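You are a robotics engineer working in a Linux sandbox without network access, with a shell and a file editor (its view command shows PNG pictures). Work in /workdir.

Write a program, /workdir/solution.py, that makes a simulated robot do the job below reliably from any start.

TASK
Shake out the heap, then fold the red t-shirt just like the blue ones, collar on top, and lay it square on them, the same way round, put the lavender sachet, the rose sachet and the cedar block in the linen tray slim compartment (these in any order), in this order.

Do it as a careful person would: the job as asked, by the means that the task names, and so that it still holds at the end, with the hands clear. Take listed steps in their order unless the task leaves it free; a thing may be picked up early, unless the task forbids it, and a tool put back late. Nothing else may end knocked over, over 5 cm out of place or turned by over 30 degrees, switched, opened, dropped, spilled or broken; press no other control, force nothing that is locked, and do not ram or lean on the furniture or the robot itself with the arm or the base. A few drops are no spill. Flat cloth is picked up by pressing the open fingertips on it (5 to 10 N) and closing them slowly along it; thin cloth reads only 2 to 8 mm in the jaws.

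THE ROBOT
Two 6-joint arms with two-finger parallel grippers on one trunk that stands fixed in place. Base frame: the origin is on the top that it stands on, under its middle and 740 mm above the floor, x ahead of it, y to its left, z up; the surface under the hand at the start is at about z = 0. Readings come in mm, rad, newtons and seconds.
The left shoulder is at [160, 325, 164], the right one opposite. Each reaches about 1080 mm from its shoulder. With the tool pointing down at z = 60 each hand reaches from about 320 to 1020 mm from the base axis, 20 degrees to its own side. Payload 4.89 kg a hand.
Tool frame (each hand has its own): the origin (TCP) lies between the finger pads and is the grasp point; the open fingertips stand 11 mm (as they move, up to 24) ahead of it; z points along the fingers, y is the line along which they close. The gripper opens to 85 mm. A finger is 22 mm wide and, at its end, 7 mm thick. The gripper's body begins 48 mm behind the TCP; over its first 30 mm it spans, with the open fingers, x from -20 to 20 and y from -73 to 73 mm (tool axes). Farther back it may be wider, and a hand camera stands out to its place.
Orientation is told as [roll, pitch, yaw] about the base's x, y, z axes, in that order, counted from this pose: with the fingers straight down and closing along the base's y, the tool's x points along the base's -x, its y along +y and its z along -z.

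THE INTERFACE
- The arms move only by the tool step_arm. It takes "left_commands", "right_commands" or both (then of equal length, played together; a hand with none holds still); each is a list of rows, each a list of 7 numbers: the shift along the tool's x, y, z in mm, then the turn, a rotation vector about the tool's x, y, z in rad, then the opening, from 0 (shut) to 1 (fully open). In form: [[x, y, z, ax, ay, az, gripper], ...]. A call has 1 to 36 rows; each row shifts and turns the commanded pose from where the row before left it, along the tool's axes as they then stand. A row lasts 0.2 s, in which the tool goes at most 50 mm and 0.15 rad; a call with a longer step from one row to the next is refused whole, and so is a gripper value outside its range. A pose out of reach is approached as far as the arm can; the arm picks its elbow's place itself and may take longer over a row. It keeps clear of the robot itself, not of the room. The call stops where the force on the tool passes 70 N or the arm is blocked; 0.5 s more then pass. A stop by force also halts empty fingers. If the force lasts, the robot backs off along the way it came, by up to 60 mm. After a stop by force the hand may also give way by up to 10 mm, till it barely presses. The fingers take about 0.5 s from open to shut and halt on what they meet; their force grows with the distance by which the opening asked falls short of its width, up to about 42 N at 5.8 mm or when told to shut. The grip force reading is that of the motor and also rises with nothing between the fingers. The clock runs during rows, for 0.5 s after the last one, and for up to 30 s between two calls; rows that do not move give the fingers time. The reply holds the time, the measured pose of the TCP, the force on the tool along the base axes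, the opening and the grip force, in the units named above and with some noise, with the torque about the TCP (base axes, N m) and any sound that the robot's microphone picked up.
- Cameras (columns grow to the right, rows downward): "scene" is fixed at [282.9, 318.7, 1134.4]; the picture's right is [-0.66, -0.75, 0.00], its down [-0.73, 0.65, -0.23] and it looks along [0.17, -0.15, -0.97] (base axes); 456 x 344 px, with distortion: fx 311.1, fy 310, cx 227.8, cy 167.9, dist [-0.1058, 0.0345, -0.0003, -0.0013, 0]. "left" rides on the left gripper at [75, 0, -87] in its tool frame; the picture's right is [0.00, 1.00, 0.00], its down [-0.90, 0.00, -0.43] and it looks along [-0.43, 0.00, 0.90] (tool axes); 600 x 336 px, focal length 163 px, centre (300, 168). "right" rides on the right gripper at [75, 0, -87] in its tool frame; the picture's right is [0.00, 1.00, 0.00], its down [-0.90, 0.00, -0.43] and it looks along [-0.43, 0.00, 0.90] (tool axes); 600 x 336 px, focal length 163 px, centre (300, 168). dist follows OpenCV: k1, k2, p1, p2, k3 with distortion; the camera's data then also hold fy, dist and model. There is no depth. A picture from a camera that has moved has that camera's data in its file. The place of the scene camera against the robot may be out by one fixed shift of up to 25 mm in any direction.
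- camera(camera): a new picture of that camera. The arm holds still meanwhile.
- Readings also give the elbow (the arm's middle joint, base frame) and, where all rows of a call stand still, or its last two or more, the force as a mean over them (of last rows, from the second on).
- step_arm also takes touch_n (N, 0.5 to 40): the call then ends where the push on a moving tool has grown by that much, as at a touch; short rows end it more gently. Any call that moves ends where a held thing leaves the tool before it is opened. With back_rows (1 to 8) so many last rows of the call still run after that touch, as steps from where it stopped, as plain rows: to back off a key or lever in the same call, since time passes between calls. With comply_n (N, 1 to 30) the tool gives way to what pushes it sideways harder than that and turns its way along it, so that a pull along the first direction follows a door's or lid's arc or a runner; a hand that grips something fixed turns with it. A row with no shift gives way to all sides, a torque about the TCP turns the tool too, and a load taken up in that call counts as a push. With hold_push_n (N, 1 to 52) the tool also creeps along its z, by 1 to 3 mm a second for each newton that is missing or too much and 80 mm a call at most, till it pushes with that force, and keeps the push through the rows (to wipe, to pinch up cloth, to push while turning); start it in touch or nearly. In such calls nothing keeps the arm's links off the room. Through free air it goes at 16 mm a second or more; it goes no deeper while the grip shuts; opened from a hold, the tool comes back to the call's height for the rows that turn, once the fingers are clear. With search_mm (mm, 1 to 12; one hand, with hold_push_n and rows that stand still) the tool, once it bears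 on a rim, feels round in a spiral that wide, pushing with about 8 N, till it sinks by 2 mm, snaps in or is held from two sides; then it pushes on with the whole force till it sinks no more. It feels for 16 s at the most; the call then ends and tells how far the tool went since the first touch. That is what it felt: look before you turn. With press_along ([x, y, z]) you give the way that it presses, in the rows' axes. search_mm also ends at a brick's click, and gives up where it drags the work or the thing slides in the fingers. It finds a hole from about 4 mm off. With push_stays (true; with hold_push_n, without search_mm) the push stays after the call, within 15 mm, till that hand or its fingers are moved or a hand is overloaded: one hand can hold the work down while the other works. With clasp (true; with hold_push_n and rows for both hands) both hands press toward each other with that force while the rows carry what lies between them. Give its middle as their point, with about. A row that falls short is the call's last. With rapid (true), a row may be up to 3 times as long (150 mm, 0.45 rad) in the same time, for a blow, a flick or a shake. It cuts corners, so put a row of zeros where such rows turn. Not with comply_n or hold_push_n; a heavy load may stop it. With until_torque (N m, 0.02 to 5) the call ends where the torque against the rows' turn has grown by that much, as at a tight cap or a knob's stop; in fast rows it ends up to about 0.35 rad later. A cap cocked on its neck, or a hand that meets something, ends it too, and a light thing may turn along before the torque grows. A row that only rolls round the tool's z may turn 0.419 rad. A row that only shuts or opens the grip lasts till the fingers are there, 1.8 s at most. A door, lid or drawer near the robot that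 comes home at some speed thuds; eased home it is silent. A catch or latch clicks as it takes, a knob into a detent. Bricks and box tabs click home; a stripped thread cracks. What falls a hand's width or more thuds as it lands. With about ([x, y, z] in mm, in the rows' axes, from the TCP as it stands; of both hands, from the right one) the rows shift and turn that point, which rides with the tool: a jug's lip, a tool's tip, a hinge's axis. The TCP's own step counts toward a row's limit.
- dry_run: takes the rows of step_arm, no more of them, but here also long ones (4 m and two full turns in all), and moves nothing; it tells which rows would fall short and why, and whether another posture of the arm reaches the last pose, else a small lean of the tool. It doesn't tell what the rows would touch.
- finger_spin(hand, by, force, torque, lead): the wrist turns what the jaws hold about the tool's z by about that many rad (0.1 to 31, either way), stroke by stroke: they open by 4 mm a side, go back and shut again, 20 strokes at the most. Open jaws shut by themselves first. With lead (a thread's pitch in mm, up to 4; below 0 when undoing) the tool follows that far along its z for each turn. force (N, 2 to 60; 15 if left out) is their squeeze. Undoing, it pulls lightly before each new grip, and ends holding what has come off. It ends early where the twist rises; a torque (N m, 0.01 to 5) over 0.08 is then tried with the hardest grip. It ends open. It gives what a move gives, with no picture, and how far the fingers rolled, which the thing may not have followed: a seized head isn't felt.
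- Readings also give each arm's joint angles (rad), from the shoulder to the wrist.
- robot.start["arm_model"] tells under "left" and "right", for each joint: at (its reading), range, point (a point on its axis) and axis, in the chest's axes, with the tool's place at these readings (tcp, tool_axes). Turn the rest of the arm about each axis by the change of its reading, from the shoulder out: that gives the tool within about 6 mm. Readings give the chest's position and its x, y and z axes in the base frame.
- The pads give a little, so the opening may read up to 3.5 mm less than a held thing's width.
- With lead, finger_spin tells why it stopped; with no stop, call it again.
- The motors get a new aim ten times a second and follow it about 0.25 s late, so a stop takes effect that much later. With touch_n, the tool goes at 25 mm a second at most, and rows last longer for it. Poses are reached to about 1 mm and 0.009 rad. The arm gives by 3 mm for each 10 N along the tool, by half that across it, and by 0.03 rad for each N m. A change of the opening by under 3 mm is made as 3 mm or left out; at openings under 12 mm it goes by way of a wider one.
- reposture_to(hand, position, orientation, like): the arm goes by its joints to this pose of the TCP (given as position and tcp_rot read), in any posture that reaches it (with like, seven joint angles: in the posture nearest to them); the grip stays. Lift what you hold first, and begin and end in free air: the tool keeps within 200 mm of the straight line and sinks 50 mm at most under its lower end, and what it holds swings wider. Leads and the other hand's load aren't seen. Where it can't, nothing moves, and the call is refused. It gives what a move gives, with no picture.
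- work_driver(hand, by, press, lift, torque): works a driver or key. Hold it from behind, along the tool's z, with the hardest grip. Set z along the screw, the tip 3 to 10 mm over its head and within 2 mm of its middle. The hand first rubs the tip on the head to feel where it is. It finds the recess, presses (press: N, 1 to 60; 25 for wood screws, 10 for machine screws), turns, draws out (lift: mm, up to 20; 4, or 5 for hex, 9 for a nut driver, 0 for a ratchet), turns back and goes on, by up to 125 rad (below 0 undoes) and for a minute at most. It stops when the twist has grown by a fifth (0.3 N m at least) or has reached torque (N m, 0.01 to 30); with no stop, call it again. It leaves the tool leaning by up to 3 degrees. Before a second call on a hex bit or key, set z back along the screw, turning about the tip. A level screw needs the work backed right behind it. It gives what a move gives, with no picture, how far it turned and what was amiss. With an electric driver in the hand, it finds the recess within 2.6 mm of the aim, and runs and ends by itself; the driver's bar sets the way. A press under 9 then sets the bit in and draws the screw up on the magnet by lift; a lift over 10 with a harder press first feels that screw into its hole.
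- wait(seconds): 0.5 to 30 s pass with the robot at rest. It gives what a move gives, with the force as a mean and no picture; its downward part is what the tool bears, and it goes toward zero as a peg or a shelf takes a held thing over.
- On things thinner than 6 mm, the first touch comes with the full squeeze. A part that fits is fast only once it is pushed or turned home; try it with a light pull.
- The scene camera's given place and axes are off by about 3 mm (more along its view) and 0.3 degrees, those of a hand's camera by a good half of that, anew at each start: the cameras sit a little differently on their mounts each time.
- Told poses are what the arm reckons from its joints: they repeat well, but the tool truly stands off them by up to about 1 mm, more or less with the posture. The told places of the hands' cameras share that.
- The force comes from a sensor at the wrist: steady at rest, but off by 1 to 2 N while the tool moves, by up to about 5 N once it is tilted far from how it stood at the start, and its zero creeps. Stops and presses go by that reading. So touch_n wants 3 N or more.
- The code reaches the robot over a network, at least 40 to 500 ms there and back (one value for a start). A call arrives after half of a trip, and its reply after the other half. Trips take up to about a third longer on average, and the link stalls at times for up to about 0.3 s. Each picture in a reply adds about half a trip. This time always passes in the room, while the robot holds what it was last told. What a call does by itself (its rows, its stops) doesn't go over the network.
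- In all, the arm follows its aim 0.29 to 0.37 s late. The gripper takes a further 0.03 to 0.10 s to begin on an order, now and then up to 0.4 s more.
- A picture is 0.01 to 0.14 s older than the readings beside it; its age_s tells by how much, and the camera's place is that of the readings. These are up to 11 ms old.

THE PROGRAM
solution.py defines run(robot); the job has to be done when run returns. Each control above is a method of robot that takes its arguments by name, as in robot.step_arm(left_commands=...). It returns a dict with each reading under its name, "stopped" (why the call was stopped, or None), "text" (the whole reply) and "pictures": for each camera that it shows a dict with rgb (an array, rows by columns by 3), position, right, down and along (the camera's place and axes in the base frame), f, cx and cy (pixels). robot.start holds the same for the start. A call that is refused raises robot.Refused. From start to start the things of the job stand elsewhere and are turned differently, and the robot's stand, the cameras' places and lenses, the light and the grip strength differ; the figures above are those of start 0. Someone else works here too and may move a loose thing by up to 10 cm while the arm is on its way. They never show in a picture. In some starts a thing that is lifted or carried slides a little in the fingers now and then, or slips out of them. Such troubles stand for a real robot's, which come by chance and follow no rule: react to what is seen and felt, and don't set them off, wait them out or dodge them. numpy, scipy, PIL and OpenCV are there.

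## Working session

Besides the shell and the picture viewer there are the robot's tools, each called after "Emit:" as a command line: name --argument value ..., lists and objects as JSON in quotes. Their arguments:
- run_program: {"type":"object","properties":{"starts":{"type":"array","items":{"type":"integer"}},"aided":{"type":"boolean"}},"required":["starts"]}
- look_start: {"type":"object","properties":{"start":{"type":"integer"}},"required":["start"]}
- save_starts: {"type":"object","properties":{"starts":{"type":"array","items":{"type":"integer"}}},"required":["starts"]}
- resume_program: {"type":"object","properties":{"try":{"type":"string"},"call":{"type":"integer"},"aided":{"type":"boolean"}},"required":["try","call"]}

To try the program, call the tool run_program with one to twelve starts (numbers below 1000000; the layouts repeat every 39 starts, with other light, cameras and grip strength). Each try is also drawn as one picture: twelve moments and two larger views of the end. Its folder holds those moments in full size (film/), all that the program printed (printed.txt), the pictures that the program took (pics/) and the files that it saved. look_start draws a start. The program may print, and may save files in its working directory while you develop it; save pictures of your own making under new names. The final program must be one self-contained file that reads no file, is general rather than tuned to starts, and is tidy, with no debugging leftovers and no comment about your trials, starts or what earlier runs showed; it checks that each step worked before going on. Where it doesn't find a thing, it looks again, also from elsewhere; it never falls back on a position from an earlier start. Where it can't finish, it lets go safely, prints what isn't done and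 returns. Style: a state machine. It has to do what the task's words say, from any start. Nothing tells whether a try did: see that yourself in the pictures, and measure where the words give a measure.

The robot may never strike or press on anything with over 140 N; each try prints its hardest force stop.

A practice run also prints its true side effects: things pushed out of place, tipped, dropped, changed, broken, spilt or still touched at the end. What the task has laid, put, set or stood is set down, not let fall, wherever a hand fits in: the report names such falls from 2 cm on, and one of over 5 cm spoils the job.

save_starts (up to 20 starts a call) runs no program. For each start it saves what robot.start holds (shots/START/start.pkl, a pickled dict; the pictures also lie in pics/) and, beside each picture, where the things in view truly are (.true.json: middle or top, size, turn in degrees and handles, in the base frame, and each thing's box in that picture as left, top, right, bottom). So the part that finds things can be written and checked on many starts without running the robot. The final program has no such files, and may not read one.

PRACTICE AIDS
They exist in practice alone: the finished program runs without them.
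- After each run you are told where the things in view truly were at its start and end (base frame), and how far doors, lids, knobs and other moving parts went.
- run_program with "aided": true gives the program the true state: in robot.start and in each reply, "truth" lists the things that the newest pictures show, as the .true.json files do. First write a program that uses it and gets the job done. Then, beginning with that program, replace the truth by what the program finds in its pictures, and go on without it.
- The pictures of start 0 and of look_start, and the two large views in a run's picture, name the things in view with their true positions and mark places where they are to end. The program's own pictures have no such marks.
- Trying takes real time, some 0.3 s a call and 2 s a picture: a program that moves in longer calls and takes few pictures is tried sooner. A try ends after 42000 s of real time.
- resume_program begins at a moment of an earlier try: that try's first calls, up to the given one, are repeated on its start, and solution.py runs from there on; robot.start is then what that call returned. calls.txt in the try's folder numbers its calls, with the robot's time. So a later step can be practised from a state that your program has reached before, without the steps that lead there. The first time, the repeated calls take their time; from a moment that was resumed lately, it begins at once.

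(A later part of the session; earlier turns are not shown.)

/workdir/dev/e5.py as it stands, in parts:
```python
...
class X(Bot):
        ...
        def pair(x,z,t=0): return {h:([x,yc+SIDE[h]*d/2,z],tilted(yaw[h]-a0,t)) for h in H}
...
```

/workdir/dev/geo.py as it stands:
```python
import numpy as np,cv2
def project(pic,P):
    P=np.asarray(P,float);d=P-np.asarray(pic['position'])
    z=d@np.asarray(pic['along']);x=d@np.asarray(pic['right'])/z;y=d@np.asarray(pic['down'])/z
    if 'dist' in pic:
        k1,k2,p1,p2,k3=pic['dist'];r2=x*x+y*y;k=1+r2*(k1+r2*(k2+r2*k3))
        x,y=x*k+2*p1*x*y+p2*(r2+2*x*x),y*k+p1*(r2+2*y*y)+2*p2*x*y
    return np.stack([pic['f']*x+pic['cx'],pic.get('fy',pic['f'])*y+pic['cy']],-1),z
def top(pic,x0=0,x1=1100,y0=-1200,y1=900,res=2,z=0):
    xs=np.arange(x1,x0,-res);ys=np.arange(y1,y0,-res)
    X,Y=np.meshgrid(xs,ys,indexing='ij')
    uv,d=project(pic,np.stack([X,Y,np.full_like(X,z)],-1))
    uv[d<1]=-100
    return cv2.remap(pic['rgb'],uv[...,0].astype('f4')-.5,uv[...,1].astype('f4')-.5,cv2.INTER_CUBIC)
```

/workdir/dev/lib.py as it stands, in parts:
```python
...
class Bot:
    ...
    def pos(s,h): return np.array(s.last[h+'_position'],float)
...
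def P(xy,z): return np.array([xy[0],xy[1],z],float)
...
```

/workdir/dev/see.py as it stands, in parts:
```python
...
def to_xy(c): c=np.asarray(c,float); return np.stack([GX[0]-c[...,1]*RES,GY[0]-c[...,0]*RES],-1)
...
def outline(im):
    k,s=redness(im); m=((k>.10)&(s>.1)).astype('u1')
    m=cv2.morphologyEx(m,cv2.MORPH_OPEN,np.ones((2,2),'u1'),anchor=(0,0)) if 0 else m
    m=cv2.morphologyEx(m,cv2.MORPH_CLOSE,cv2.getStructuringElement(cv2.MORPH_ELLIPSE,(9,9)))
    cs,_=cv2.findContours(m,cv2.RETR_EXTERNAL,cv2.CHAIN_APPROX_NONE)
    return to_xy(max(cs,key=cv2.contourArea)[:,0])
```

```bash
cd /workdir; cat dev/e5.py; cat dev/mock.py; cat dev/m5.py; cat dev/mk.sh
```

```text
VAR={
 7:dict(U=3,w=45,ins=18,slide=0,sh=140,up='ext',C='collar2',rg=0),
 8:dict(U=3,w=34,ins=13,slide=1,sh=140,up='top',C='fold2',rg=1),
 10:dict(U=3,w=34,ins=25,slide=0,sh=110,up='ext',C='side2',rg=0),
 0:dict(U=3,w=45,ins=18,slide=1,sh=110,up='top',C='fold1',rg=1),
 1:dict(U=3,w=34,ins=13,slide=0,sh=140,up='top',C='collar1',rg=0),
 2:dict(U=3,w=45,ins=31,slide=1,sh=140,up='ext',C='left1',rg=1),
 3:dict(U=3,w=26,ins=10,slide=0,sh=125,up='top',C='fold1',rg=0),
 13:dict(U=2,w=45,ins=18,slide=0,sh=140,up='top',C='collar2',rg=1),
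 17:dict(U=2,w=34,ins=13,slide=1,sh=140,up='ext',C='side2',rg=0),
 20:dict(U=2,w=34,ins=25,slide=1,sh=140,up='top',C='fold1',rg=0),
 26:dict(U=2,w=45,ins=31,slide=0,sh=140,up='ext',C='collar1',rg=1),
 30:dict(U=2,w=34,ins=13,slide=0,sh=140,up='ext',C='fold2',rg=1),
}
SIDE={'left':1,'right':-1}
def perp(e): return np.array([-e[1],e[0]])
def ang(v): return float(np.arctan2(v[1],v[0]))
class X(Bot):
    def note(s,tag):
        t=thing(s.last['truth'],'red t-shirt') if any(q['name']=='red t-shirt' for q in s.last['truth']) else None
        f=lambda v:str(np.round(v).astype(int).tolist()).replace(' ','')
        extra=[l for l in s.last['text'].split('\n') if not l.startswith(('time','left_','right_','chest','left joints','right joints'))]
        log(f"{tag} t={s.last['time']:.1f} R{time.time()-T0:.0f}",*[f"{h[0]}{f(s.pos(h))} F{f(s.force(h))} w{s.width(h)} g{s.last[h+'_grasp_force']}" for h in H],' '.join(extra)[:160])
        if t: log('      oc',f(t['own_corners']),'n',f(t['neck']),t['lies_open'],t['top_z']); s.t=t
        if time.time()-T0>6000: raise SystemExit
    def look(s,x,y,name,z=360,first=(),zz=5):
        s.go(*first,{h:([x,y+110*SIDE[h],z],ori(-SIDE[h]*np.pi/2),1) for h in H}); s.note('look '+name)
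        im,ok=mosaic([s.cam(h,name) for h in H],zz); s.last['truth']=s.truth; s.note('seen')
        cv2.imwrite(name+'.png',im[...,::-1]); return outline(im)
    def pinch(s,G,w,slide,rg,z0=0,push=7,pref=None):
        g=w/85; yaw={h:wrap(ang(G[h][1])-np.pi/2,-SIDE[h]*.6 if pref is None else pref[h]) for h in G}
        s.go({h:(P(G[h][0],z0+150),ori(yaw[h]),g) for h in G},{h:(P(G[h][0],z0+tip(w)+9),) for h in G}); s.note('above')
        n=6 if slide else 4; a={}
        for h in G:
            d=s.rot(h).T@P(G[h][1],0)*(w/2-2)/n*slide
            a[h+'_commands']=[[0,0,0,0,0,0,g]]*2+[[d[0],d[1],0,0,0,0,g*(1-(k+1)/n)] for k in range(n)]+[[0,0,0,0,0,0,0]]*slide; s.grip[h]=0.
        s.last=s.r.step_arm(**a,hold_push_n=push); s.note('pinched')
        if rg:
            s.go({h:(s.pos(h)+[0,0,6],None,0.04) for h in G},{h:(s.pos(h)+[0,0,12],None,0) for h in G},{'n':1}); s.note('regrip')
        return yaw
    def release(s,hs,out):
        p={h:s.pos(h) for h in hs}
        return [{h:(p[h]+[0,0,3],None,.45) for h in hs},{h:(p[h]+[0,0,8],) for h in hs},{h:(p[h]+[0,0,14],) for h in hs},{h:(p[h]+P(out*10,70),) for h in hs},{h:(p[h]+P(out*10,160),) for h in hs}]
def run(robot):
    try: main(robot)
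    except SystemExit: log('exit')
def main(robot):
    b=X(robot); V=VAR[sid()]; log(V); T=robot.start['truth']; w,ins=V['w'],V['ins']
    c=np.array(thing(T,'red t-shirt')['centre'][:2]); tray=thing(T,'linen tray'); pile=[t for t in T if t['name']=='folded blue t-shirt' and t['centre'][2]>30][0]
    ta=np.radians(tray['yaw']); yc=min(-120,tray['centre'][1]-130*abs(np.sin(ta))-180*abs(np.cos(ta))-270); log('yc',yc)
    pin=lambda G,**k:b.pinch(G,w,V['slide'],V['rg'],**k)
    def hang(G,yaw,far=False,stretch=False,shake=True):
        A,B=b.pos('left')[:2],b.pos('right')[:2]; d=np.linalg.norm(A-B); a0=ang(A-B)-np.pi/2; a0=wrap(a0,0,2*np.pi)
        def pair(x,z,t=0): return {h:([x,yc+SIDE[h]*d/2,z],tilted(yaw[h]-a0,t)) for h in H}
        up={h:(b.pos(h)+[0,0,150],) for h in H}
        b.go(up,pair(360,500)); b.note('lifted')
        if stretch:
            d=560; b.go(pair(360,500),touch_n=3); b.note('stretched'); d=np.linalg.norm(b.pos('left')-b.pos('right'))-15
        if shake:
            b.go(*[pair(360+k,500) for k in (0,60,-40,60,-40)],step=145,rapid=True); b.note('shaken')
        if far:
            b.go(pair(770,495,1.),{'n':2},pair(370,70,.2),pair(340,32))
        else: b.go(pair(320,490),pair(740,70),pair(775,32))
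        b.note('laid'); return b.release(H,np.array([-1. if far else 1,0]))
    O=b.look(c[0],c[1],'0heap',z=330)
    hull=O[cv2.convexHull(O.astype('f4'),returnPoints=False)[:,0]]; D=np.linalg.norm(hull[:,None]-hull[None],axis=2); i,j=np.unravel_index(D.argmax(),D.shape)
    A,B=sorted([hull[i],hull[j]],key=lambda p:-p[1]+.3*p[0]); u=unit(B-A); log('ends',A,B)
    hi=ins+8
    G={'left':(A+u*hi,u),'right':(B-u*hi,-u)}
    yaw=pin(G,pref={h:ang(-u)-np.pi/2 for h in H}); rel=hang(G,yaw,stretch=True)
    O=b.look(600,yc,'1sleeve',first=rel)
    def frame():
        oc=np.array(b.t['own_corners'])[:,:2]; o=(oc[0]+oc[1])/2; e=perp(unit(oc[0]-oc[1])); W=np.linalg.norm(oc[0]-oc[1])
        if e@(np.array(b.t['centre'][:2])-o)<0: e=-e
        log('frame',o.round(),round(ang(e),3),round(W)); return o,e,perp(e),W
    o,e,n,W=frame()
    if W<270: return log('hem not open')
    def two(pts,d): a,bb=sorted(pts,key=lambda p:-p[1]); return {'left':(a,d),'right':(bb,d)}
    G=two([o+e*ins+k*n*(W/2-18) for k in(1,-1)],e)
    yaw=pin(G); rel=hang(G,yaw,far=V['U']==2,shake=sid()%2==0)
    O=b.look(550,yc,'2hem',first=rel); o,e,n,W=frame()
    def top_at(O,o,e,n,v,hw=8):
        uv=np.stack([(O-o)@e,(O-o)@n],1); return uv[abs(uv[:,1]-v)<hw,0].max()
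    if V['U']==3:
        if b.t['lies_open']<.6: return log('not open')
        G=two([o+n*v+e*(top_at(O,o,e,n,v,4)-ins) for v in(V['sh'],-V['sh'])],-e)
        yaw=pin(G); rel=hang(G,yaw,shake=sid()%2==1)
        O=b.look(550,yc,'3shoulder',first=rel); o,e,n,W=frame()
    if b.t['lies_open']<.7 or e[0]<.8: return log('not open')
    L=top_at(O,o,e,n,0,90); log('L',L)
    for k,name in ((-1,'4side'),(1,'5side')):
        uv=np.stack([(O-o)@e,(O-o)@n*k],1)
        band=lambda a,bb:uv[(uv[:,0]>a)&(uv[:,0]<bb)]
        ex=lambda q:q[q[:,1].argmax()]
        lo=ex(band(30,40)); hi=ex(band(L-150,L-40)) if V['up']=='ext' else ex(band(L-85,L-75))
        vf=94 if k<0 else 189+band(60,250)[:,1].min()
        log('side',lo,hi,vf)
        pt=lambda q,v:o+e*q[0]+n*k*v
        G={'left':(pt(lo,lo[1]-ins),-n*k),'right':(pt(hi,hi[1]-ins),-n*k)}
        yaw=pin(G,pref={h:0 for h in H}); ways=[]
        for th in np.linspace(0,np.pi,11)[1:]:
            wy={}
            for h,q in (('left',lo),('right',hi)):
                v0=(b.pos(h)[:2]-o)@n*k; d=v0-vf-3
                wy[h]=(P(pt(q,vf+3+d*np.cos(th)),30+.8*d*np.sin(th)+8*th/np.pi),)
            ways.append(wy)
        b.go(*ways); b.note('folded')
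        O=b.look(550,yc,name,z=300,first=b.release(H,-n*k),zz=8)
    uv=np.stack([(O-o)@e,(O-o)@n],1); mid=uv[(uv[:,0]>60)&(uv[:,0]<L-60),1]; vm=(mid.max()+mid.min())/2; L=top_at(O,o,e,n,vm,90); log('strip',mid.min(),mid.max(),L)
    G=two([o+n*v+e*(top_at(O,o,e,n,v,4)-ins) for v in(vm+70,vm-70)],-e)
    yaw=pin(G,z0=5); uf=L-229+6; ways=[]
    for th in np.linspace(0,np.pi,15)[1:]:
        wy={}
        for h in H:
            q=b.pos(h)[:2]; u0=(q-o)@e; d=u0-uf
            wy[h]=(P(q+e*(d*np.cos(th)-d),34+.85*d*np.sin(th)+14*th/np.pi),)
        ways.append(wy)
    b.go(*ways); b.note('halved')
    O=b.look(440,yc,'6half',z=250,first=b.release(H,-e),zz=12)
    uv=np.stack([(O-o)@e,(O-o)@n],1); lo,hi=uv.min(0),uv.max(0); log('packet',lo,hi); m=o+e*(lo[0]+hi[0])/2+n*(lo[1]+hi[1])/2; hl,hw=(hi-lo)/2
    pa=np.radians(pile['yaw']-90); E=np.array([np.cos(pa),np.sin(pa)]); N=perp(E); M=np.array(pile['centre'][:2]); da=pa-ang(e)
    C=V['C']; wc=60 if w>40 else 48; ic=wc/2-5
    bottom=lambda v:uv[abs(uv[:,1]-(lo[1]+hi[1])/2-v)<6,0].min()-(lo[0]+hi[0])/2
    S={'collar2':{'left':((bottom(65)+ic,65),(1,0)),'right':((bottom(-65)+ic,-65),(1,0))},'collar1':{'left':((bottom(0)+ic,0),(1,0))},
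       'fold2':{'left':((hl-ic,65),(-1,0)),'right':((hl-ic,-65),(-1,0))},'fold1':{'left':((hl-ic,0),(-1,0))},
       'side2':{'left':((-35,hw-ic),(0,-1)),'right':((-35,ic-hw),(0,1))},'left1':{'left':((-20,hw-ic),(0,-1))}}[C]
    if len(S)==1: b.go({'right':([450,yc-330,300],)})
    G={h:(m+e*q[0]+n*q[1],e*d[0]+n*d[1]) for h,(q,d) in S.items()}
    yaw=b.pinch(G,wc,V['slide'],V['rg'],z0=12,push=9)
    rel={h:np.array([(b.pos(h)[:2]-m)@e,(b.pos(h)[:2]-m)@n]) for h in S}
    here=lambda du,dv,z:{h:(P(m+e*(rel[h][0]+du)+n*(rel[h][1]+dv),z),) for h in S}
    there=lambda du,dv,z:{h:(P(M+E*(rel[h][0]+du)+N*(rel[h][1]+dv),z),ori(yaw[h]+da)) for h in S}
    d=np.array(S['left'][1],float); Lh={'c':215,'f':210,'s':0,'l':170}[C[0]]
    if C=='side2':
        b.go(here(0,0,230)); b.note('lifted'); b.cam('scene','7air')
        b.go(there(90,0,240),there(70,0,180),there(0,0,85),step=30)
    else:
        b.go(here(*(d*Lh*.7),Lh+100)); b.note('lifted'); b.cam('scene','7air')
        b.go(there(*(d*Lh),Lh+100),{'n':2},there(*(d*Lh),Lh+70),there(*(d*15),105),there(0,0,85),step=30)
    b.note('placed')
    O=b.look(M[0],M[1]-40,'8pile',z=260,first=b.release(list(S),-(E*d[0]+N*d[1])),zz=55)
    uv=np.stack([(O-M)@E,(O-M)@N],1); log('onpile',uv.min(0),uv.max(0)); log(b.last['truth'])
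import sys,os,pickle,json,numpy as np,cv2,tempfile
from scipy.spatial.transform import Rotation as Rot
DOWN=np.diag([-1.,1.,-1.])
class Mock:
    class Refused(Exception): pass
    def __init__(s,start,scene):
        s.start=pickle.load(open(f'/workdir/shots/{start}/start.pkl','rb')); s.scene=scene
        s.T=json.load(open(f'/workdir/shots/{start}/pics/000_scene.true.json'))['things']; s.start['truth']=s.T
        s.p={h:np.array(s.start[h+'_position']) for h in('left','right')}; s.R={h:DOWN.copy() for h in s.p}; s.g={h:1 for h in s.p}; s.t=0; s.ncam=0; s.trace=[]
    def reply(s,**k):
        d=dict(stopped=None,text='',time=s.t,pictures={},truth=s.scene(s)[1],**k)
        for h in s.p: d.update({h+'_position':s.p[h].tolist(),h+'_tcp_rot':Rot.from_matrix(s.R[h]@DOWN).as_euler('xyz').tolist(),h+'_force':[0,0,0],h+'_grip_width':max(4,s.g[h]*85),h+'_grasp_force':0})
        return d
    def step_arm(s,left_commands=None,right_commands=None,rapid=False,touch_n=None,**k):
        if left_commands and right_commands: assert len(left_commands)==len(right_commands)
        for h,rows in(('left',left_commands),('right',right_commands)):
            if not rows: continue
            assert 1<=len(rows)<=36; json.dumps(rows)
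            for r in rows:
                assert np.linalg.norm(r[:3])<=(150 if rapid else 50) and np.linalg.norm(r[3:6])<=(.45 if rapid else .15) and 0<=r[6]<=1,r
                if touch_n and s.p['left'][1]-s.p['right'][1]>400: break
                s.p[h]=s.p[h]+s.R[h]@r[:3]; s.R[h]=s.R[h]@Rot.from_rotvec(r[3:6]).as_matrix(); s.g[h]=r[6]; s.trace.append((h,s.p[h],s.R[h],s.t))
        s.t+=.8+.2*len(left_commands or right_commands); return s.reply()
    def wait(s,seconds): s.t+=seconds; return s.reply()
    def camera(s,camera):
        if camera=='scene': return dict(s.reply(),pictures=s.start['pictures'])
        s.ncam+=1; R=s.R[camera]; pos=s.p[camera]+R@[75,0,-87]; r,d,a=R@[0,1,0],R@[-.903,0,-.4298],R@[-.4298,0,.903]
        im=np.full((336,600,3),(190,140,80),'u1')
        for poly,z,col in s.scene(s)[0]:
            q=np.c_[poly,np.full(len(poly),z)]-pos; uv=np.c_[q@r/(q@a)*163+299.5,q@d/(q@a)*163+167.5]
            if (q@a).min()>10: cv2.fillPoly(im,[np.round(uv*16).astype('i4')],col,shift=4)
        return dict(s.reply(),pictures={camera:dict(rgb=im,position=pos,right=r,down=d,along=a,f=163.,cx=300.,cy=168.)})
def load(start):
    d=f'/tmp/mock_start{start}'; os.makedirs(d,exist_ok=True); os.chdir(d); G={}; exec(open('/workdir/solution.py').read(),G); return G
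import sys;sys.path.insert(0,'/workdir/dev');from mock import *
half=np.array([(0,160),(260,160),(250,200),(330,240),(410,150),(430,60),(415,0)],float);flat=np.vstack([half,half[::-1]*[1,-1]])
rect=lambda a,b,c,d:np.array([(a,c),(b,c),(b,d),(a,d)],float)
for st in (7,8,10,0,1,2,3,13,17,20,26,30):
    G=load(st);V=G['VAR'][st]
    seq=['heap','A']+(['up','flat'] if V['U']==3 else ['flat'])+['s1','s2','half','half']
    def scene(m):
        T=[dict(t) for t in m.T];t=T[0];k=seq[max(0,m.ncam-1)//2];tr=[q for q in T if q['name']=='linen tray'][0];yc=min(-120,tr['centre'][1]-420);o=np.array([345,yc]);sg=1
        if k=='heap': return [(np.array([(-88,98),(-100,-30),(95,-72),(80,30)])+t['centre'][:2],5,(170,70,70))],T
        if k=='up': o=np.array([780,yc]);sg=-1
        if k=='A': o=np.array([490,yc])
        p={'A':rect(0,280,-160,160),'s1':np.vstack([half,[(420,-94),(0,-94)]]),'s2':rect(0,430,-94,94),'half':rect(-10,219,-94,94)}.get(k,flat)*sg+o
        t.update(own_corners=[[*(o+[0,160]),0],[*(o-[0,160]),0]]*2,centre=[*p.mean(0),0],lies_open=.9)
        return [(p,5,(170,70,70))],T
    m=Mock(st,scene);G['run'](m)
    w=min(m.trace,key=lambda q:G['margin'](*q[:3]));print(st,round(m.t),round(G['margin'](*w[:3])),w[0],w[1].round(),round(w[3]),open('log.txt').read().split('\n')[-3][:80])
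#!/bin/bash
cat /workdir/dev/lib.py /workdir/dev/geo.py "$@" > /workdir/solution.py
```

```bash
cd /workdir; python3 - <<'E'
s=open('dev/e5.py').read()
s=s.replace("pair(320,490),pair(740,70),pair(775,32)","pair(320,490),pair(725,70),pair(760,32)")
s=s.replace("P(G[h][0],z0+150)","P(G[h][0],z0+120)").replace("P(out*10,160)","P(out*10,120)")
s=s.replace("up={h:(b.pos(h)+[0,0,150],) for h in H}","up={h:(b.pos(h)+[-30*(b.pos(h)[0]>650),0,130],) for h in H}")
open('dev/e5.py','w').write(s)
s=open('dev/see.py').read()
s=s.replace("    return to_xy(max(cs","    if not cs: return np.zeros((1,2))\n    return to_xy(max(cs")
open('dev/see.py','w').write(s)
s=open('dev/m5.py').read()
s=s.replace("np.array([345,yc])","np.array([335,yc])").replace("np.array([780,yc])","np.array([768,yc])")
open('dev/m5.py','w').write(s)
E
dev/mk.sh dev/see.py dev/e5.py; time python3 dev/m5.py
```

```text
7 111 15 left [ 746. -141.  125.] 84 onpile [ -96.67694606 -341.89257484] [ 101.78978456 -298.90898711]
8 125 44 left [770. -44. 152.] 60 onpile [  40.29825088 -334.8222992 ] [ 232.57030961 -264.12917849]
10 112 37 left [ 739. -113.  125.] 84 onpile [ -64. -333.] [ 132. -309.]
0 129 62 left [770. -10. 152.] 60 onpile [-514.33933681 -208.29797552] [-514.33933681 -208.29797552]
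1 115 63 left [753. -50. 125.] 83 onpile [-133.39405957 -334.37531929] [  62.78551756 -318.95647528]
2 129 77 left [770.  20. 152.] 60 onpile [-535.43422589 -248.29657619] [-535.43422589 -248.29657619]
3 119 -43 right [423. 404. 260.] 113 onpile [-383.32450681 -582.15747224] [-383.32450681 -582.15747224]
13 104 31 left [ 746. -115.  125.] 74 onpile [ -75.61232212 -333.36307971] [ 120.77668388 -305.98096818]
17 101 32 left [ 751. -107.  125.] 71 onpile [  -9.62891864 -335.67051508] [ 186.96982826 -293.72156843]
20 105 50 right [660. 109. 260.] 100 onpile [-293.55835867 -331.34366109] [ -95.37908615 -301.96185417]
26 110 77 left [735. -50. 125.] 76 onpile [ -85.6763579  -340.67239444] [ 110.62367184 -311.80984397]
30 107 38 left [751. -97. 125.] 76 onpile [ -19.34537567 -335.04884416] [ 177.85133355 -297.57455105]
real	0m14.217s
user	0m14.125s
sys	0m1.182s
```

Emit:
run_program --starts '[7,8,10,0,1,2,3,13,17,20,26,30]' --aided true

```text
start 7: the program ran to its end; ended at 81 s after 27 calls; force stops 0; side effects: none; picture: runs/008_start7/film.png
truly, at the start (base frame, mm): red t-shirt middle [276.0, -98.0, 32.0], its own corners (two of the hem, then the upper outer ends) [[354.0, -87.0, 1.0], [283.0, -101.0, 1.0], [219.0, -3.0, 1.0], [336.0, -170.0, 1.0]], the middle of its top edge [190.0, -81.0, 5.0], 21% lying open; lavender sachet middle [763.0, 298.0, 10.0], turned -166.0 degrees; linen tray slim compartment top [582.0, 219.0, 6.0], turned 94.0 degrees; rose sachet middle [680.0, 239.0, 10.0], turned 94.0 degrees; cedar block middle [676.0, 328.0, 10.0], turned 60.0 degrees; folded blue t-shirt middle [404.0, 202.0, 37.0], turned 95.0 degrees; linen tray middle [443.0, 209.0, 11.0], turned 94.0 degrees; folded blue t-shirt middle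 [402.0, 207.0, 16.0], turned 93.0 degrees
truly, at the end (base frame, mm): red t-shirt middle [646.0, -228.0, 10.0], its own corners (two of the hem, then the upper outer ends) [[492.0, -377.0, 2.0], [460.0, -102.0, 1.0], [734.0, -13.0, 13.0], [677.0, -352.0, 36.0]], the middle of its top edge [683.0, -223.0, 11.0], 68% lying open; lavender sachet middle [763.0, 298.0, 10.0], turned -166.0 degrees; linen tray slim compartment top [582.0, 219.0, 6.0], turned 94.0 degrees; rose sachet middle [680.0, 239.0, 10.0], turned 94.0 degrees; cedar block middle [676.0, 328.0, 10.0], turned 60.0 degrees
STOP stopped in row 3 (right hand): the force on the tool changed by as much as was asked; the commanded pose now lies on the row's line, as far along as the tool got

start 8: the program ran to its end; ended at 48 s after 13 calls; force stops 0; side effects: none; picture: runs/008_start8/film.png
truly, at the start (base frame, mm): red t-shirt middle [331.0, -79.0, 32.0], its own corners (two of the hem, then the upper outer ends) [[411.0, -79.0, 1.0], [338.0, -83.0, 1.0], [288.0, 23.0, 1.0], [382.0, -159.0, 1.0]], the middle of its top edge [249.0, -51.0, 5.0], 21% lying open; lavender sachet middle [709.0, 188.0, 10.0], turned 112.0 degrees; linen tray slim compartment top [561.0, 221.0, 6.0], turned 72.0 degrees; rose sachet middle [691.0, 332.0, 10.0], turned 7.0 degrees; cedar block middle [713.0, 427.0, 10.0], turned 114.0 degrees; folded blue t-shirt middle [390.0, 273.0, 37.0], turned 73.0 degrees; folded blue t-shirt middle [395.0, 279.0, 16.0], turned 70.0 degrees; linen tray middle [429.0, 265.0, 11.0], turned 72.0 degrees
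truly, at the end (base frame, mm): red t-shirt middle [512.0, 84.0, 20.0], its own corners (two of the hem, then the upper outer ends) [[331.0, 45.0, 2.0], [446.0, 127.0, 37.0], [756.0, 94.0, 16.0], [320.0, 123.0, 1.0]], the middle of its top edge [536.0, 59.0, 2.0], 33% lying open; lavender sachet middle [709.0, 188.0, 10.0], turned 112.0 degrees; linen tray slim compartment top [561.0, 221.0, 6.0], turned 72.0 degrees; rose sachet middle [691.0, 332.0, 10.0], turned 7.0 degrees; cedar block middle [713.0, 427.0, 10.0], turned 114.0 degrees
STOP stopped in row 3 (right hand): the held thing left the tool; the commanded pose is now the measured one

start 10: the program ran to its end; ended at 155 s after 53 calls; force stops 1, the hardest at 123 N; side effects: none; picture: runs/008_start10/film.png
truly, at the start (base frame, mm): red t-shirt middle [263.0, -124.0, 32.0], its own corners (two of the hem, then the upper outer ends) [[342.0, -132.0, 1.0], [269.0, -128.0, 1.0], [229.0, -18.0, 1.0], [305.0, -208.0, 1.0]], the middle of its top edge [183.0, -88.0, 5.0], 21% lying open; lavender sachet middle [739.0, 169.0, 10.0], turned -98.0 degrees; linen tray slim compartment top [578.0, 234.0, 6.0], turned 89.0 degrees; rose sachet middle [753.0, 318.0, 10.0], turned -71.0 degrees; cedar block middle [667.0, 353.0, 10.0], turned 167.0 degrees; folded blue t-shirt middle [400.0, 233.0, 37.0], turned 90.0 degrees; folded blue t-shirt middle [401.0, 242.0, 16.0], turned 87.0 degrees; linen tray middle [439.0, 237.0, 11.0], turned 89.0 degrees
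truly, at the end (base frame, mm): red t-shirt middle [462.0, -129.0, 11.0], its own corners (two of the hem, then the upper outer ends) [[401.0, -303.0, 12.0], [438.0, -45.0, 1.0], [496.0, -45.0, 8.0], [426.0, -256.0, 5.0]], the middle of its top edge [330.0, -99.0, 2.0], 45% lying open; lavender sachet middle [739.0, 169.0, 10.0], turned -98.0 degrees; linen tray slim compartment top [578.0, 234.0, 6.0], turned 89.0 degrees; rose sachet middle [753.0, 318.0, 10.0], turned -71.0 degrees; cedar block middle [667.0, 353.0, 10.0], turned 167.0 degrees; folded blue t-shirt middle [400.0, 233.0, 37.0], turned 90.0 degrees; folded blue t-shirt middle [401.0, 242.0, 16.0], turned 87.0 degrees; linen tray middle [439.0, 237.0, 11.0], turned 89.0 degrees
STOP stopped in row 4 (left hand): the force on the tool changed by as much as was asked; the commanded pose now lies on the row's line, as far along as the tool got
STOP stopped in row 6 (left hand): the force on the tool passed its limit at 123 N (the readings are from after the stop); the commanded pose is now the measured one

start 0: the program ran to its end; ended at 155 s after 61 calls; force stops 0; side effects: none; picture: runs/008_start0/film.png
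truly, at the start (base frame, mm): red t-shirt middle [312.0, -18.0, 32.0], its own corners (two of the hem, then the upper outer ends) [[386.0, 9.0, 1.0], [319.0, -19.0, 1.0], [236.0, 63.0, 1.0], [387.0, -76.0, 1.0]], the middle of its top edge [225.0, -20.0, 5.0], 21% lying open; lavender sachet middle [741.0, 318.0, 10.0], turned 99.0 degrees; linen tray slim compartment top [608.0, 394.0, 6.0], turned 105.0 degrees; rose sachet middle [759.0, 418.0, 10.0], turned 63.0 degrees; cedar block middle [755.0, 525.0, 10.0], turned 117.0 degrees; folded blue t-shirt middle [437.0, 342.0, 37.0], turned 106.0 degrees; folded blue t-shirt middle [435.0, 346.0, 16.0], turned 104.0 degrees; linen tray middle [474.0, 358.0, 11.0], turned 105.0 degrees
truly, at the end (base frame, mm): red t-shirt middle [537.0, -247.0, 11.0], its own corners (two of the hem, then the upper outer ends) [[351.0, -206.0, 2.0], [407.0, -136.0, 20.0], [623.0, -337.0, 29.0], [571.0, -349.0, 1.0]], the middle of its top edge [715.0, -291.0, 22.0], 41% lying open; lavender sachet middle [741.0, 318.0, 10.0], turned 99.0 degrees; linen tray slim compartment top [608.0, 394.0, 6.0], turned 105.0 degrees; rose sachet middle [759.0, 418.0, 10.0], turned 63.0 degrees; cedar block middle [755.0, 525.0, 10.0], turned 117.0 degrees; folded blue t-shirt middle [437.0, 342.0, 37.0], turned 106.0 degrees; folded blue t-shirt middle [435.0, 346.0, 16.0], turned 104.0 degrees; linen tray middle [474.0, 358.0, 11.0], turned 105.0 degrees
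STOP stopped in row 4 (left hand): the force on the tool changed by as much as was asked; the commanded pose now lies on the row's line, as far along as the tool got

start 1: the program ran to its end; ended at 148 s after 54 calls; force stops 1, the hardest at 142 N; side effects: none; picture: runs/008_start1/film.png
truly, at the start (base frame, mm): red t-shirt middle [334.0, -100.0, 32.0], its own corners (two of the hem, then the upper outer ends) [[405.0, -65.0, 1.0], [341.0, -100.0, 1.0], [250.0, -28.0, 1.0], [414.0, -150.0, 1.0]], the middle of its top edge [248.0, -111.0, 5.0], 21% lying open; lavender sachet middle [786.0, 246.0, 10.0], turned -98.0 degrees; linen tray slim compartment top [666.0, 309.0, 6.0], turned 88.0 degrees; rose sachet middle [767.0, 324.0, 10.0], turned 76.0 degrees; cedar block middle [762.0, 428.0, 10.0], turned 171.0 degrees; folded blue t-shirt middle [487.0, 310.0, 37.0], turned 89.0 degrees; folded blue t-shirt middle [489.0, 320.0, 16.0], turned 87.0 degrees; linen tray middle [527.0, 314.0, 11.0], turned 88.0 degrees
truly, at the end (base frame, mm): red t-shirt middle [622.0, -116.0, 8.0], its own corners (two of the hem, then the upper outer ends) [[438.0, -275.0, 2.0], [422.0, 9.0, 1.0], [700.0, 94.0, 8.0], [679.0, -260.0, 1.0]], the middle of its top edge [678.0, -102.0, 7.0], 75% lying open; lavender sachet middle [786.0, 246.0, 10.0], turned -98.0 degrees; linen tray slim compartment top [666.0, 309.0, 6.0], turned 88.0 degrees; rose sachet middle [767.0, 324.0, 10.0], turned 76.0 degrees; cedar block middle [762.0, 428.0, 10.0], turned 171.0 degrees; folded blue t-shirt middle [487.0, 310.0, 37.0], turned 89.0 degrees; folded blue t-shirt middle [489.0, 320.0, 16.0], turned 87.0 degrees; linen tray middle [527.0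, 314.0, 11.0], turned 88.0 degrees
STOP stopped in row 3 (right hand): the force on the tool changed by as much as was asked; the commanded pose now lies on the row's line, as far along as the tool got
STOP stopped in row 6 (left hand): the force on the tool passed its limit at 142 N (the readings are from after the stop); the commanded pose is now the measured one
STOP stopped in row 9 (left hand): the arm was blocked (arm near the other arm); the commanded pose is now the measured one

start 2: the program ran to its end; ended at 36 s after 13 calls; force stops 0; side effects: none; picture: runs/008_start2/film.png
truly, at the start (base frame, mm): red t-shirt middle [390.0, 36.0, 32.0], its own corners (two of the hem, then the upper outer ends) [[466.0, 58.0, 1.0], [397.0, 34.0, 1.0], [320.0, 122.0, 1.0], [461.0, -27.0, 1.0]], the middle of its top edge [303.0, 40.0, 5.0], 21% lying open; lavender sachet middle [803.0, 284.0, 10.0], turned 63.0 degrees; linen tray slim compartment top [665.0, 359.0, 6.0], turned 98.0 degrees; rose sachet middle [807.0, 367.0, 10.0], turned 91.0 degrees; cedar block middle [814.0, 449.0, 10.0], turned -103.0 degrees; folded blue t-shirt middle [490.0, 329.0, 37.0], turned 99.0 degrees; folded blue t-shirt middle [488.0, 332.0, 16.0], turned 97.0 degrees; linen tray middle [528.0, 340.0, 11.0], turned 98.0 degrees
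truly, at the end (base frame, mm): red t-shirt middle [717.0, -109.0, 17.0], its own corners (two of the hem, then the upper outer ends) [[657.0, -51.0, 2.0], [663.0, 6.0, 21.0], [743.0, 68.0, 2.0], [725.0, -304.0, 1.0]], the middle of its top edge [645.0, -139.0, 15.0], 37% lying open; lavender sachet middle [803.0, 284.0, 10.0], turned 63.0 degrees; linen tray slim compartment top [665.0, 359.0, 6.0], turned 98.0 degrees; rose sachet middle [807.0, 367.0, 10.0], turned 91.0 degrees; cedar block middle [814.0, 449.0, 10.0], turned -103.0 degrees
STOP stopped in row 3 (left hand): the force on the tool changed by as much as was asked; the commanded pose now lies on the row's line, as far along as the tool got

start 3: the program ran to its end; ended at 35 s after 12 calls; force stops 0; side effects: none; picture: runs/008_start3/film.png
truly, at the start (base frame, mm): red t-shirt middle [282.0, 271.0, 32.0], its own corners (two of the hem, then the upper outer ends) [[353.0, 308.0, 1.0], [290.0, 271.0, 1.0], [197.0, 341.0, 1.0], [364.0, 223.0, 1.0]], the middle of its top edge [196.0, 258.0, 5.0], 21% lying open; lavender sachet middle [730.0, 452.0, 10.0], turned 128.0 degrees; linen tray slim compartment top [601.0, 543.0, 6.0], turned 85.0 degrees; rose sachet middle [720.0, 593.0, 10.0], turned -55.0 degrees; cedar block middle [759.0, 713.0, 10.0], turned -169.0 degrees; folded blue t-shirt middle [423.0, 554.0, 37.0], turned 86.0 degrees; folded blue t-shirt middle [425.0, 566.0, 16.0], turned 83.0 degrees; linen tray middle [463.0, 555.0, 11.0], turned 85.0 degrees
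truly, at the end (base frame, mm): red t-shirt middle [282.0, 271.0, 32.0], its own corners (two of the hem, then the upper outer ends) [[353.0, 308.0, 1.0], [290.0, 271.0, 1.0], [197.0, 341.0, 1.0], [364.0, 223.0, 1.0]], the middle of its top edge [196.0, 258.0, 5.0], 21% lying open; lavender sachet middle [730.0, 452.0, 10.0], turned 128.0 degrees; linen tray slim compartment top [601.0, 543.0, 6.0], turned 85.0 degrees; rose sachet middle [720.0, 593.0, 10.0], turned -55.0 degrees; cedar block middle [759.0, 713.0, 10.0], turned -169.0 degrees

start 13: the program ran to its end; ended at 142 s after 51 calls; force stops 0; side effects: none; picture: runs/008_start13/film.png
truly, at the start (base frame, mm): red t-shirt middle [288.0, -42.0, 32.0], its own corners (two of the hem, then the upper outer ends) [[367.0, -55.0, 1.0], [294.0, -47.0, 1.0], [261.0, 65.0, 1.0], [326.0, -129.0, 1.0]], the middle of its top edge [211.0, -3.0, 5.0], 21% lying open; lavender sachet middle [731.0, 155.0, 10.0], turned 3.0 degrees; linen tray slim compartment top [599.0, 228.0, 6.0], turned 87.0 degrees; rose sachet middle [702.0, 326.0, 10.0], turned 99.0 degrees; cedar block middle [788.0, 241.0, 10.0], turned 135.0 degrees; folded blue t-shirt middle [421.0, 232.0, 37.0], turned 89.0 degrees; folded blue t-shirt middle [422.0, 242.0, 16.0], turned 86.0 degrees; linen tray middle [460.0, 235.0, 11.0], turned 87.0 degrees
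truly, at the end (base frame, mm): red t-shirt middle [425.0, 238.0, 65.0], its own corners (two of the hem, then the upper outer ends) [[475.0, 236.0, 55.0], [368.0, 311.0, 49.0], [370.0, 272.0, 56.0], [403.0, 180.0, 60.0]], the middle of its top edge [290.0, 213.0, 51.0], 29% lying open; lavender sachet middle [731.0, 155.0, 10.0], turned 3.0 degrees; linen tray slim compartment top [599.0, 228.0, 6.0], turned 87.0 degrees; rose sachet middle [702.0, 326.0, 10.0], turned 99.0 degrees; cedar block middle [788.0, 241.0, 10.0], turned 135.0 degrees; folded blue t-shirt middle [421.0, 232.0, 37.0], turned 89.0 degrees; folded blue t-shirt middle [422.0, 242.0, 16.0], turned 86.0 degrees; linen tray middle [460.0, 235.0, 11.0], turned 87.0 degrees
STOP stopped in row 4 (right hand): the force on the tool changed by as much as was asked; the commanded pose now lies on the row's line, as far along as the tool got

start 17: the program ran to its end; ended at 118 s after 45 calls; force stops 0; side effects: none; picture: runs/008_start17/film.png
truly, at the start (base frame, mm): red t-shirt middle [350.0, -80.0, 32.0], its own corners (two of the hem, then the upper outer ends) [[428.0, -64.0, 1.0], [358.0, -82.0, 1.0], [287.0, 11.0, 1.0], [416.0, -148.0, 1.0]], the middle of its top edge [264.0, -69.0, 5.0], 21% lying open; lavender sachet middle [674.0, 192.0, 10.0], turned -14.0 degrees; linen tray slim compartment top [552.0, 227.0, 6.0], turned 83.0 degrees; rose sachet middle [780.0, 263.0, 10.0], turned 117.0 degrees; cedar block middle [651.0, 307.0, 10.0], turned 0.0 degrees; folded blue t-shirt middle [375.0, 243.0, 37.0], turned 84.0 degrees; folded blue t-shirt middle [377.0, 257.0, 16.0], turned 82.0 degrees; linen tray middle [414.0, 243.0, 11.0], turned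 83.0 degrees
truly, at the end (base frame, mm): red t-shirt middle [416.0, 64.0, 26.0], its own corners (two of the hem, then the upper outer ends) [[315.0, 161.0, 53.0], [298.0, 3.0, 15.0], [373.0, 30.0, 18.0], [481.0, 65.0, 1.0]], the middle of its top edge [435.0, -34.0, 6.0], 28% lying open; lavender sachet middle [674.0, 192.0, 10.0], turned -14.0 degrees; linen tray slim compartment top [552.0, 227.0, 6.0], turned 83.0 degrees; rose sachet middle [780.0, 263.0, 10.0], turned 117.0 degrees; cedar block middle [651.0, 307.0, 10.0], turned 0.0 degrees; folded blue t-shirt middle [375.0, 243.0, 37.0], turned 84.0 degrees; folded blue t-shirt middle [377.0, 257.0, 16.0], turned 82.0 degrees; linen tray middle [414.0, 243.0, 11.0], turned 83.0 degrees
STOP stopped in row 5 (left hand): the force on the tool changed by as much as was asked; the commanded pose now lies on the row's line, as far along as the tool got
STOP stopped in row 11 (left hand): the arm was blocked (arm near the other arm); the commanded pose is now the measured one

start 20: the program ran to its end; ended at 118 s after 47 calls; force stops 0; side effects: none; picture: runs/008_start20/film.png
truly, at the start (base frame, mm): red t-shirt middle [451.0, -82.0, 32.0], its own corners (two of the hem, then the upper outer ends) [[527.0, -60.0, 1.0], [458.0, -84.0, 1.0], [381.0, 4.0, 1.0], [522.0, -145.0, 1.0]], the middle of its top edge [364.0, -78.0, 5.0], 20% lying open; lavender sachet middle [934.0, 157.0, 10.0], turned 82.0 degrees; linen tray slim compartment top [839.0, 263.0, 6.0], turned 90.0 degrees; rose sachet middle [934.0, 293.0, 10.0], turned 92.0 degrees; cedar block middle [932.0, 426.0, 10.0], turned 3.0 degrees; folded blue t-shirt middle [660.0, 259.0, 37.0], turned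 91.0 degrees; folded blue t-shirt middle [661.0, 268.0, 16.0], turned 88.0 degrees; linen tray middle [700.0, 264.0, 11.0], turned 90.0 degrees
truly, at the end (base frame, mm): red t-shirt middle [601.0, 270.0, 66.0], its own corners (two of the hem, then the upper outer ends) [[539.0, 233.0, 15.0], [590.0, 232.0, 49.0], [530.0, 337.0, 21.0], [529.0, 206.0, 26.0]], the middle of its top edge [539.0, 297.0, 71.0], 21% lying open; lavender sachet middle [934.0, 157.0, 10.0], turned 82.0 degrees; linen tray slim compartment top [839.0, 263.0, 6.0], turned 90.0 degrees; rose sachet middle [934.0, 293.0, 10.0], turned 92.0 degrees; cedar block middle [932.0, 426.0, 10.0], turned 3.0 degrees; folded blue t-shirt middle [660.0, 259.0, 37.0], turned 91.0 degrees; folded blue t-shirt middle [661.0, 268.0, 16.0], turned 88.0 degrees; linen tray middle [700.0, 264.0, 11.0], turned 90.0 degrees
STOP stopped in row 4 (right hand): the force on the tool changed by as much as was asked; the commanded pose now lies on the row's line, as far along as the tool got

start 26: the program ran to its end; ended at 38 s after 13 calls; force stops 0; side effects: none; picture: runs/008_start26/film.png
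truly, at the start (base frame, mm): red t-shirt middle [258.0, -85.0, 32.0], its own corners (two of the hem, then the upper outer ends) [[332.0, -114.0, 1.0], [263.0, -91.0, 1.0], [255.0, 25.0, 1.0], [276.0, -178.0, 1.0]], the middle of its top edge [192.0, -30.0, 5.0], 21% lying open; lavender sachet middle [749.0, 171.0, 10.0], turned 165.0 degrees; linen tray slim compartment top [636.0, 296.0, 6.0], turned 84.0 degrees; rose sachet middle [757.0, 297.0, 10.0], turned 86.0 degrees; cedar block middle [735.0, 429.0, 10.0], turned -113.0 degrees; folded blue t-shirt middle [458.0, 310.0, 37.0], turned 85.0 degrees; folded blue t-shirt middle [460.0, 322.0, 16.0], turned 83.0 degrees; linen tray middle [497.0, 311.0, 11.0], turned 84.0 degrees
truly, at the end (base frame, mm): red t-shirt middle [719.0, -100.0, 17.0], its own corners (two of the hem, then the upper outer ends) [[665.0, -45.0, 2.0], [679.0, -13.0, 10.0], [760.0, 63.0, 1.0], [726.0, -286.0, 1.0]], the middle of its top edge [641.0, -121.0, 6.0], 35% lying open; lavender sachet middle [749.0, 171.0, 10.0], turned 165.0 degrees; linen tray slim compartment top [636.0, 296.0, 6.0], turned 84.0 degrees; rose sachet middle [757.0, 297.0, 10.0], turned 86.0 degrees; cedar block middle [735.0, 429.0, 10.0], turned -113.0 degrees
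STOP stopped in row 3 (left hand): the force on the tool changed by as much as was asked; the commanded pose now lies on the row's line, as far along as the tool got

start 30: the program ran to its end; ended at 136 s after 52 calls; force stops 0; side effects: none; picture: runs/008_start30/film.png
truly, at the start (base frame, mm): red t-shirt middle [231.0, -83.0, 32.0], its own corners (two of the hem, then the upper outer ends) [[310.0, -77.0, 1.0], [238.0, -87.0, 1.0], [179.0, 14.0, 1.0], [288.0, -159.0, 1.0]], the middle of its top edge [147.0, -63.0, 5.0], 21% lying open; lavender sachet middle [755.0, 165.0, 10.0], turned -97.0 degrees; linen tray slim compartment top [551.0, 241.0, 6.0], turned 85.0 degrees; rose sachet middle [702.0, 277.0, 10.0], turned -160.0 degrees; cedar block middle [660.0, 369.0, 10.0], turned 131.0 degrees; folded blue t-shirt middle [373.0, 251.0, 37.0], turned 86.0 degrees; linen tray middle [413.0, 253.0, 11.0], turned 85.0 degrees; folded blue t-shirt middle [375.0, 263.0, 16.0], turned 84.0 degrees
truly, at the end (base frame, mm): red t-shirt middle [388.0, 242.0, 62.0], its own corners (two of the hem, then the upper outer ends) [[317.0, 232.0, 58.0], [341.0, 315.0, 72.0], [362.0, 298.0, 71.0], [376.0, 170.0, 57.0]], the middle of its top edge [277.0, 227.0, 52.0], 27% lying open; lavender sachet middle [755.0, 165.0, 10.0], turned -97.0 degrees; linen tray slim compartment top [551.0, 241.0, 6.0], turned 85.0 degrees; rose sachet middle [702.0, 277.0, 10.0], turned -160.0 degrees; cedar block middle [660.0, 369.0, 10.0], turned 131.0 degrees; folded blue t-shirt middle [374.0, 251.0, 37.0], turned 86.0 degrees; folded blue t-shirt middle [375.0, 263.0, 16.0], turned 84.0 degrees; linen tray middle [413.0, 253.0, 11.0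], turned 85.0 degrees
STOP stopped in row 3 (left hand): the force on the tool changed by as much as was asked; the commanded pose now lies on the row's line, as far along as the tool got
```

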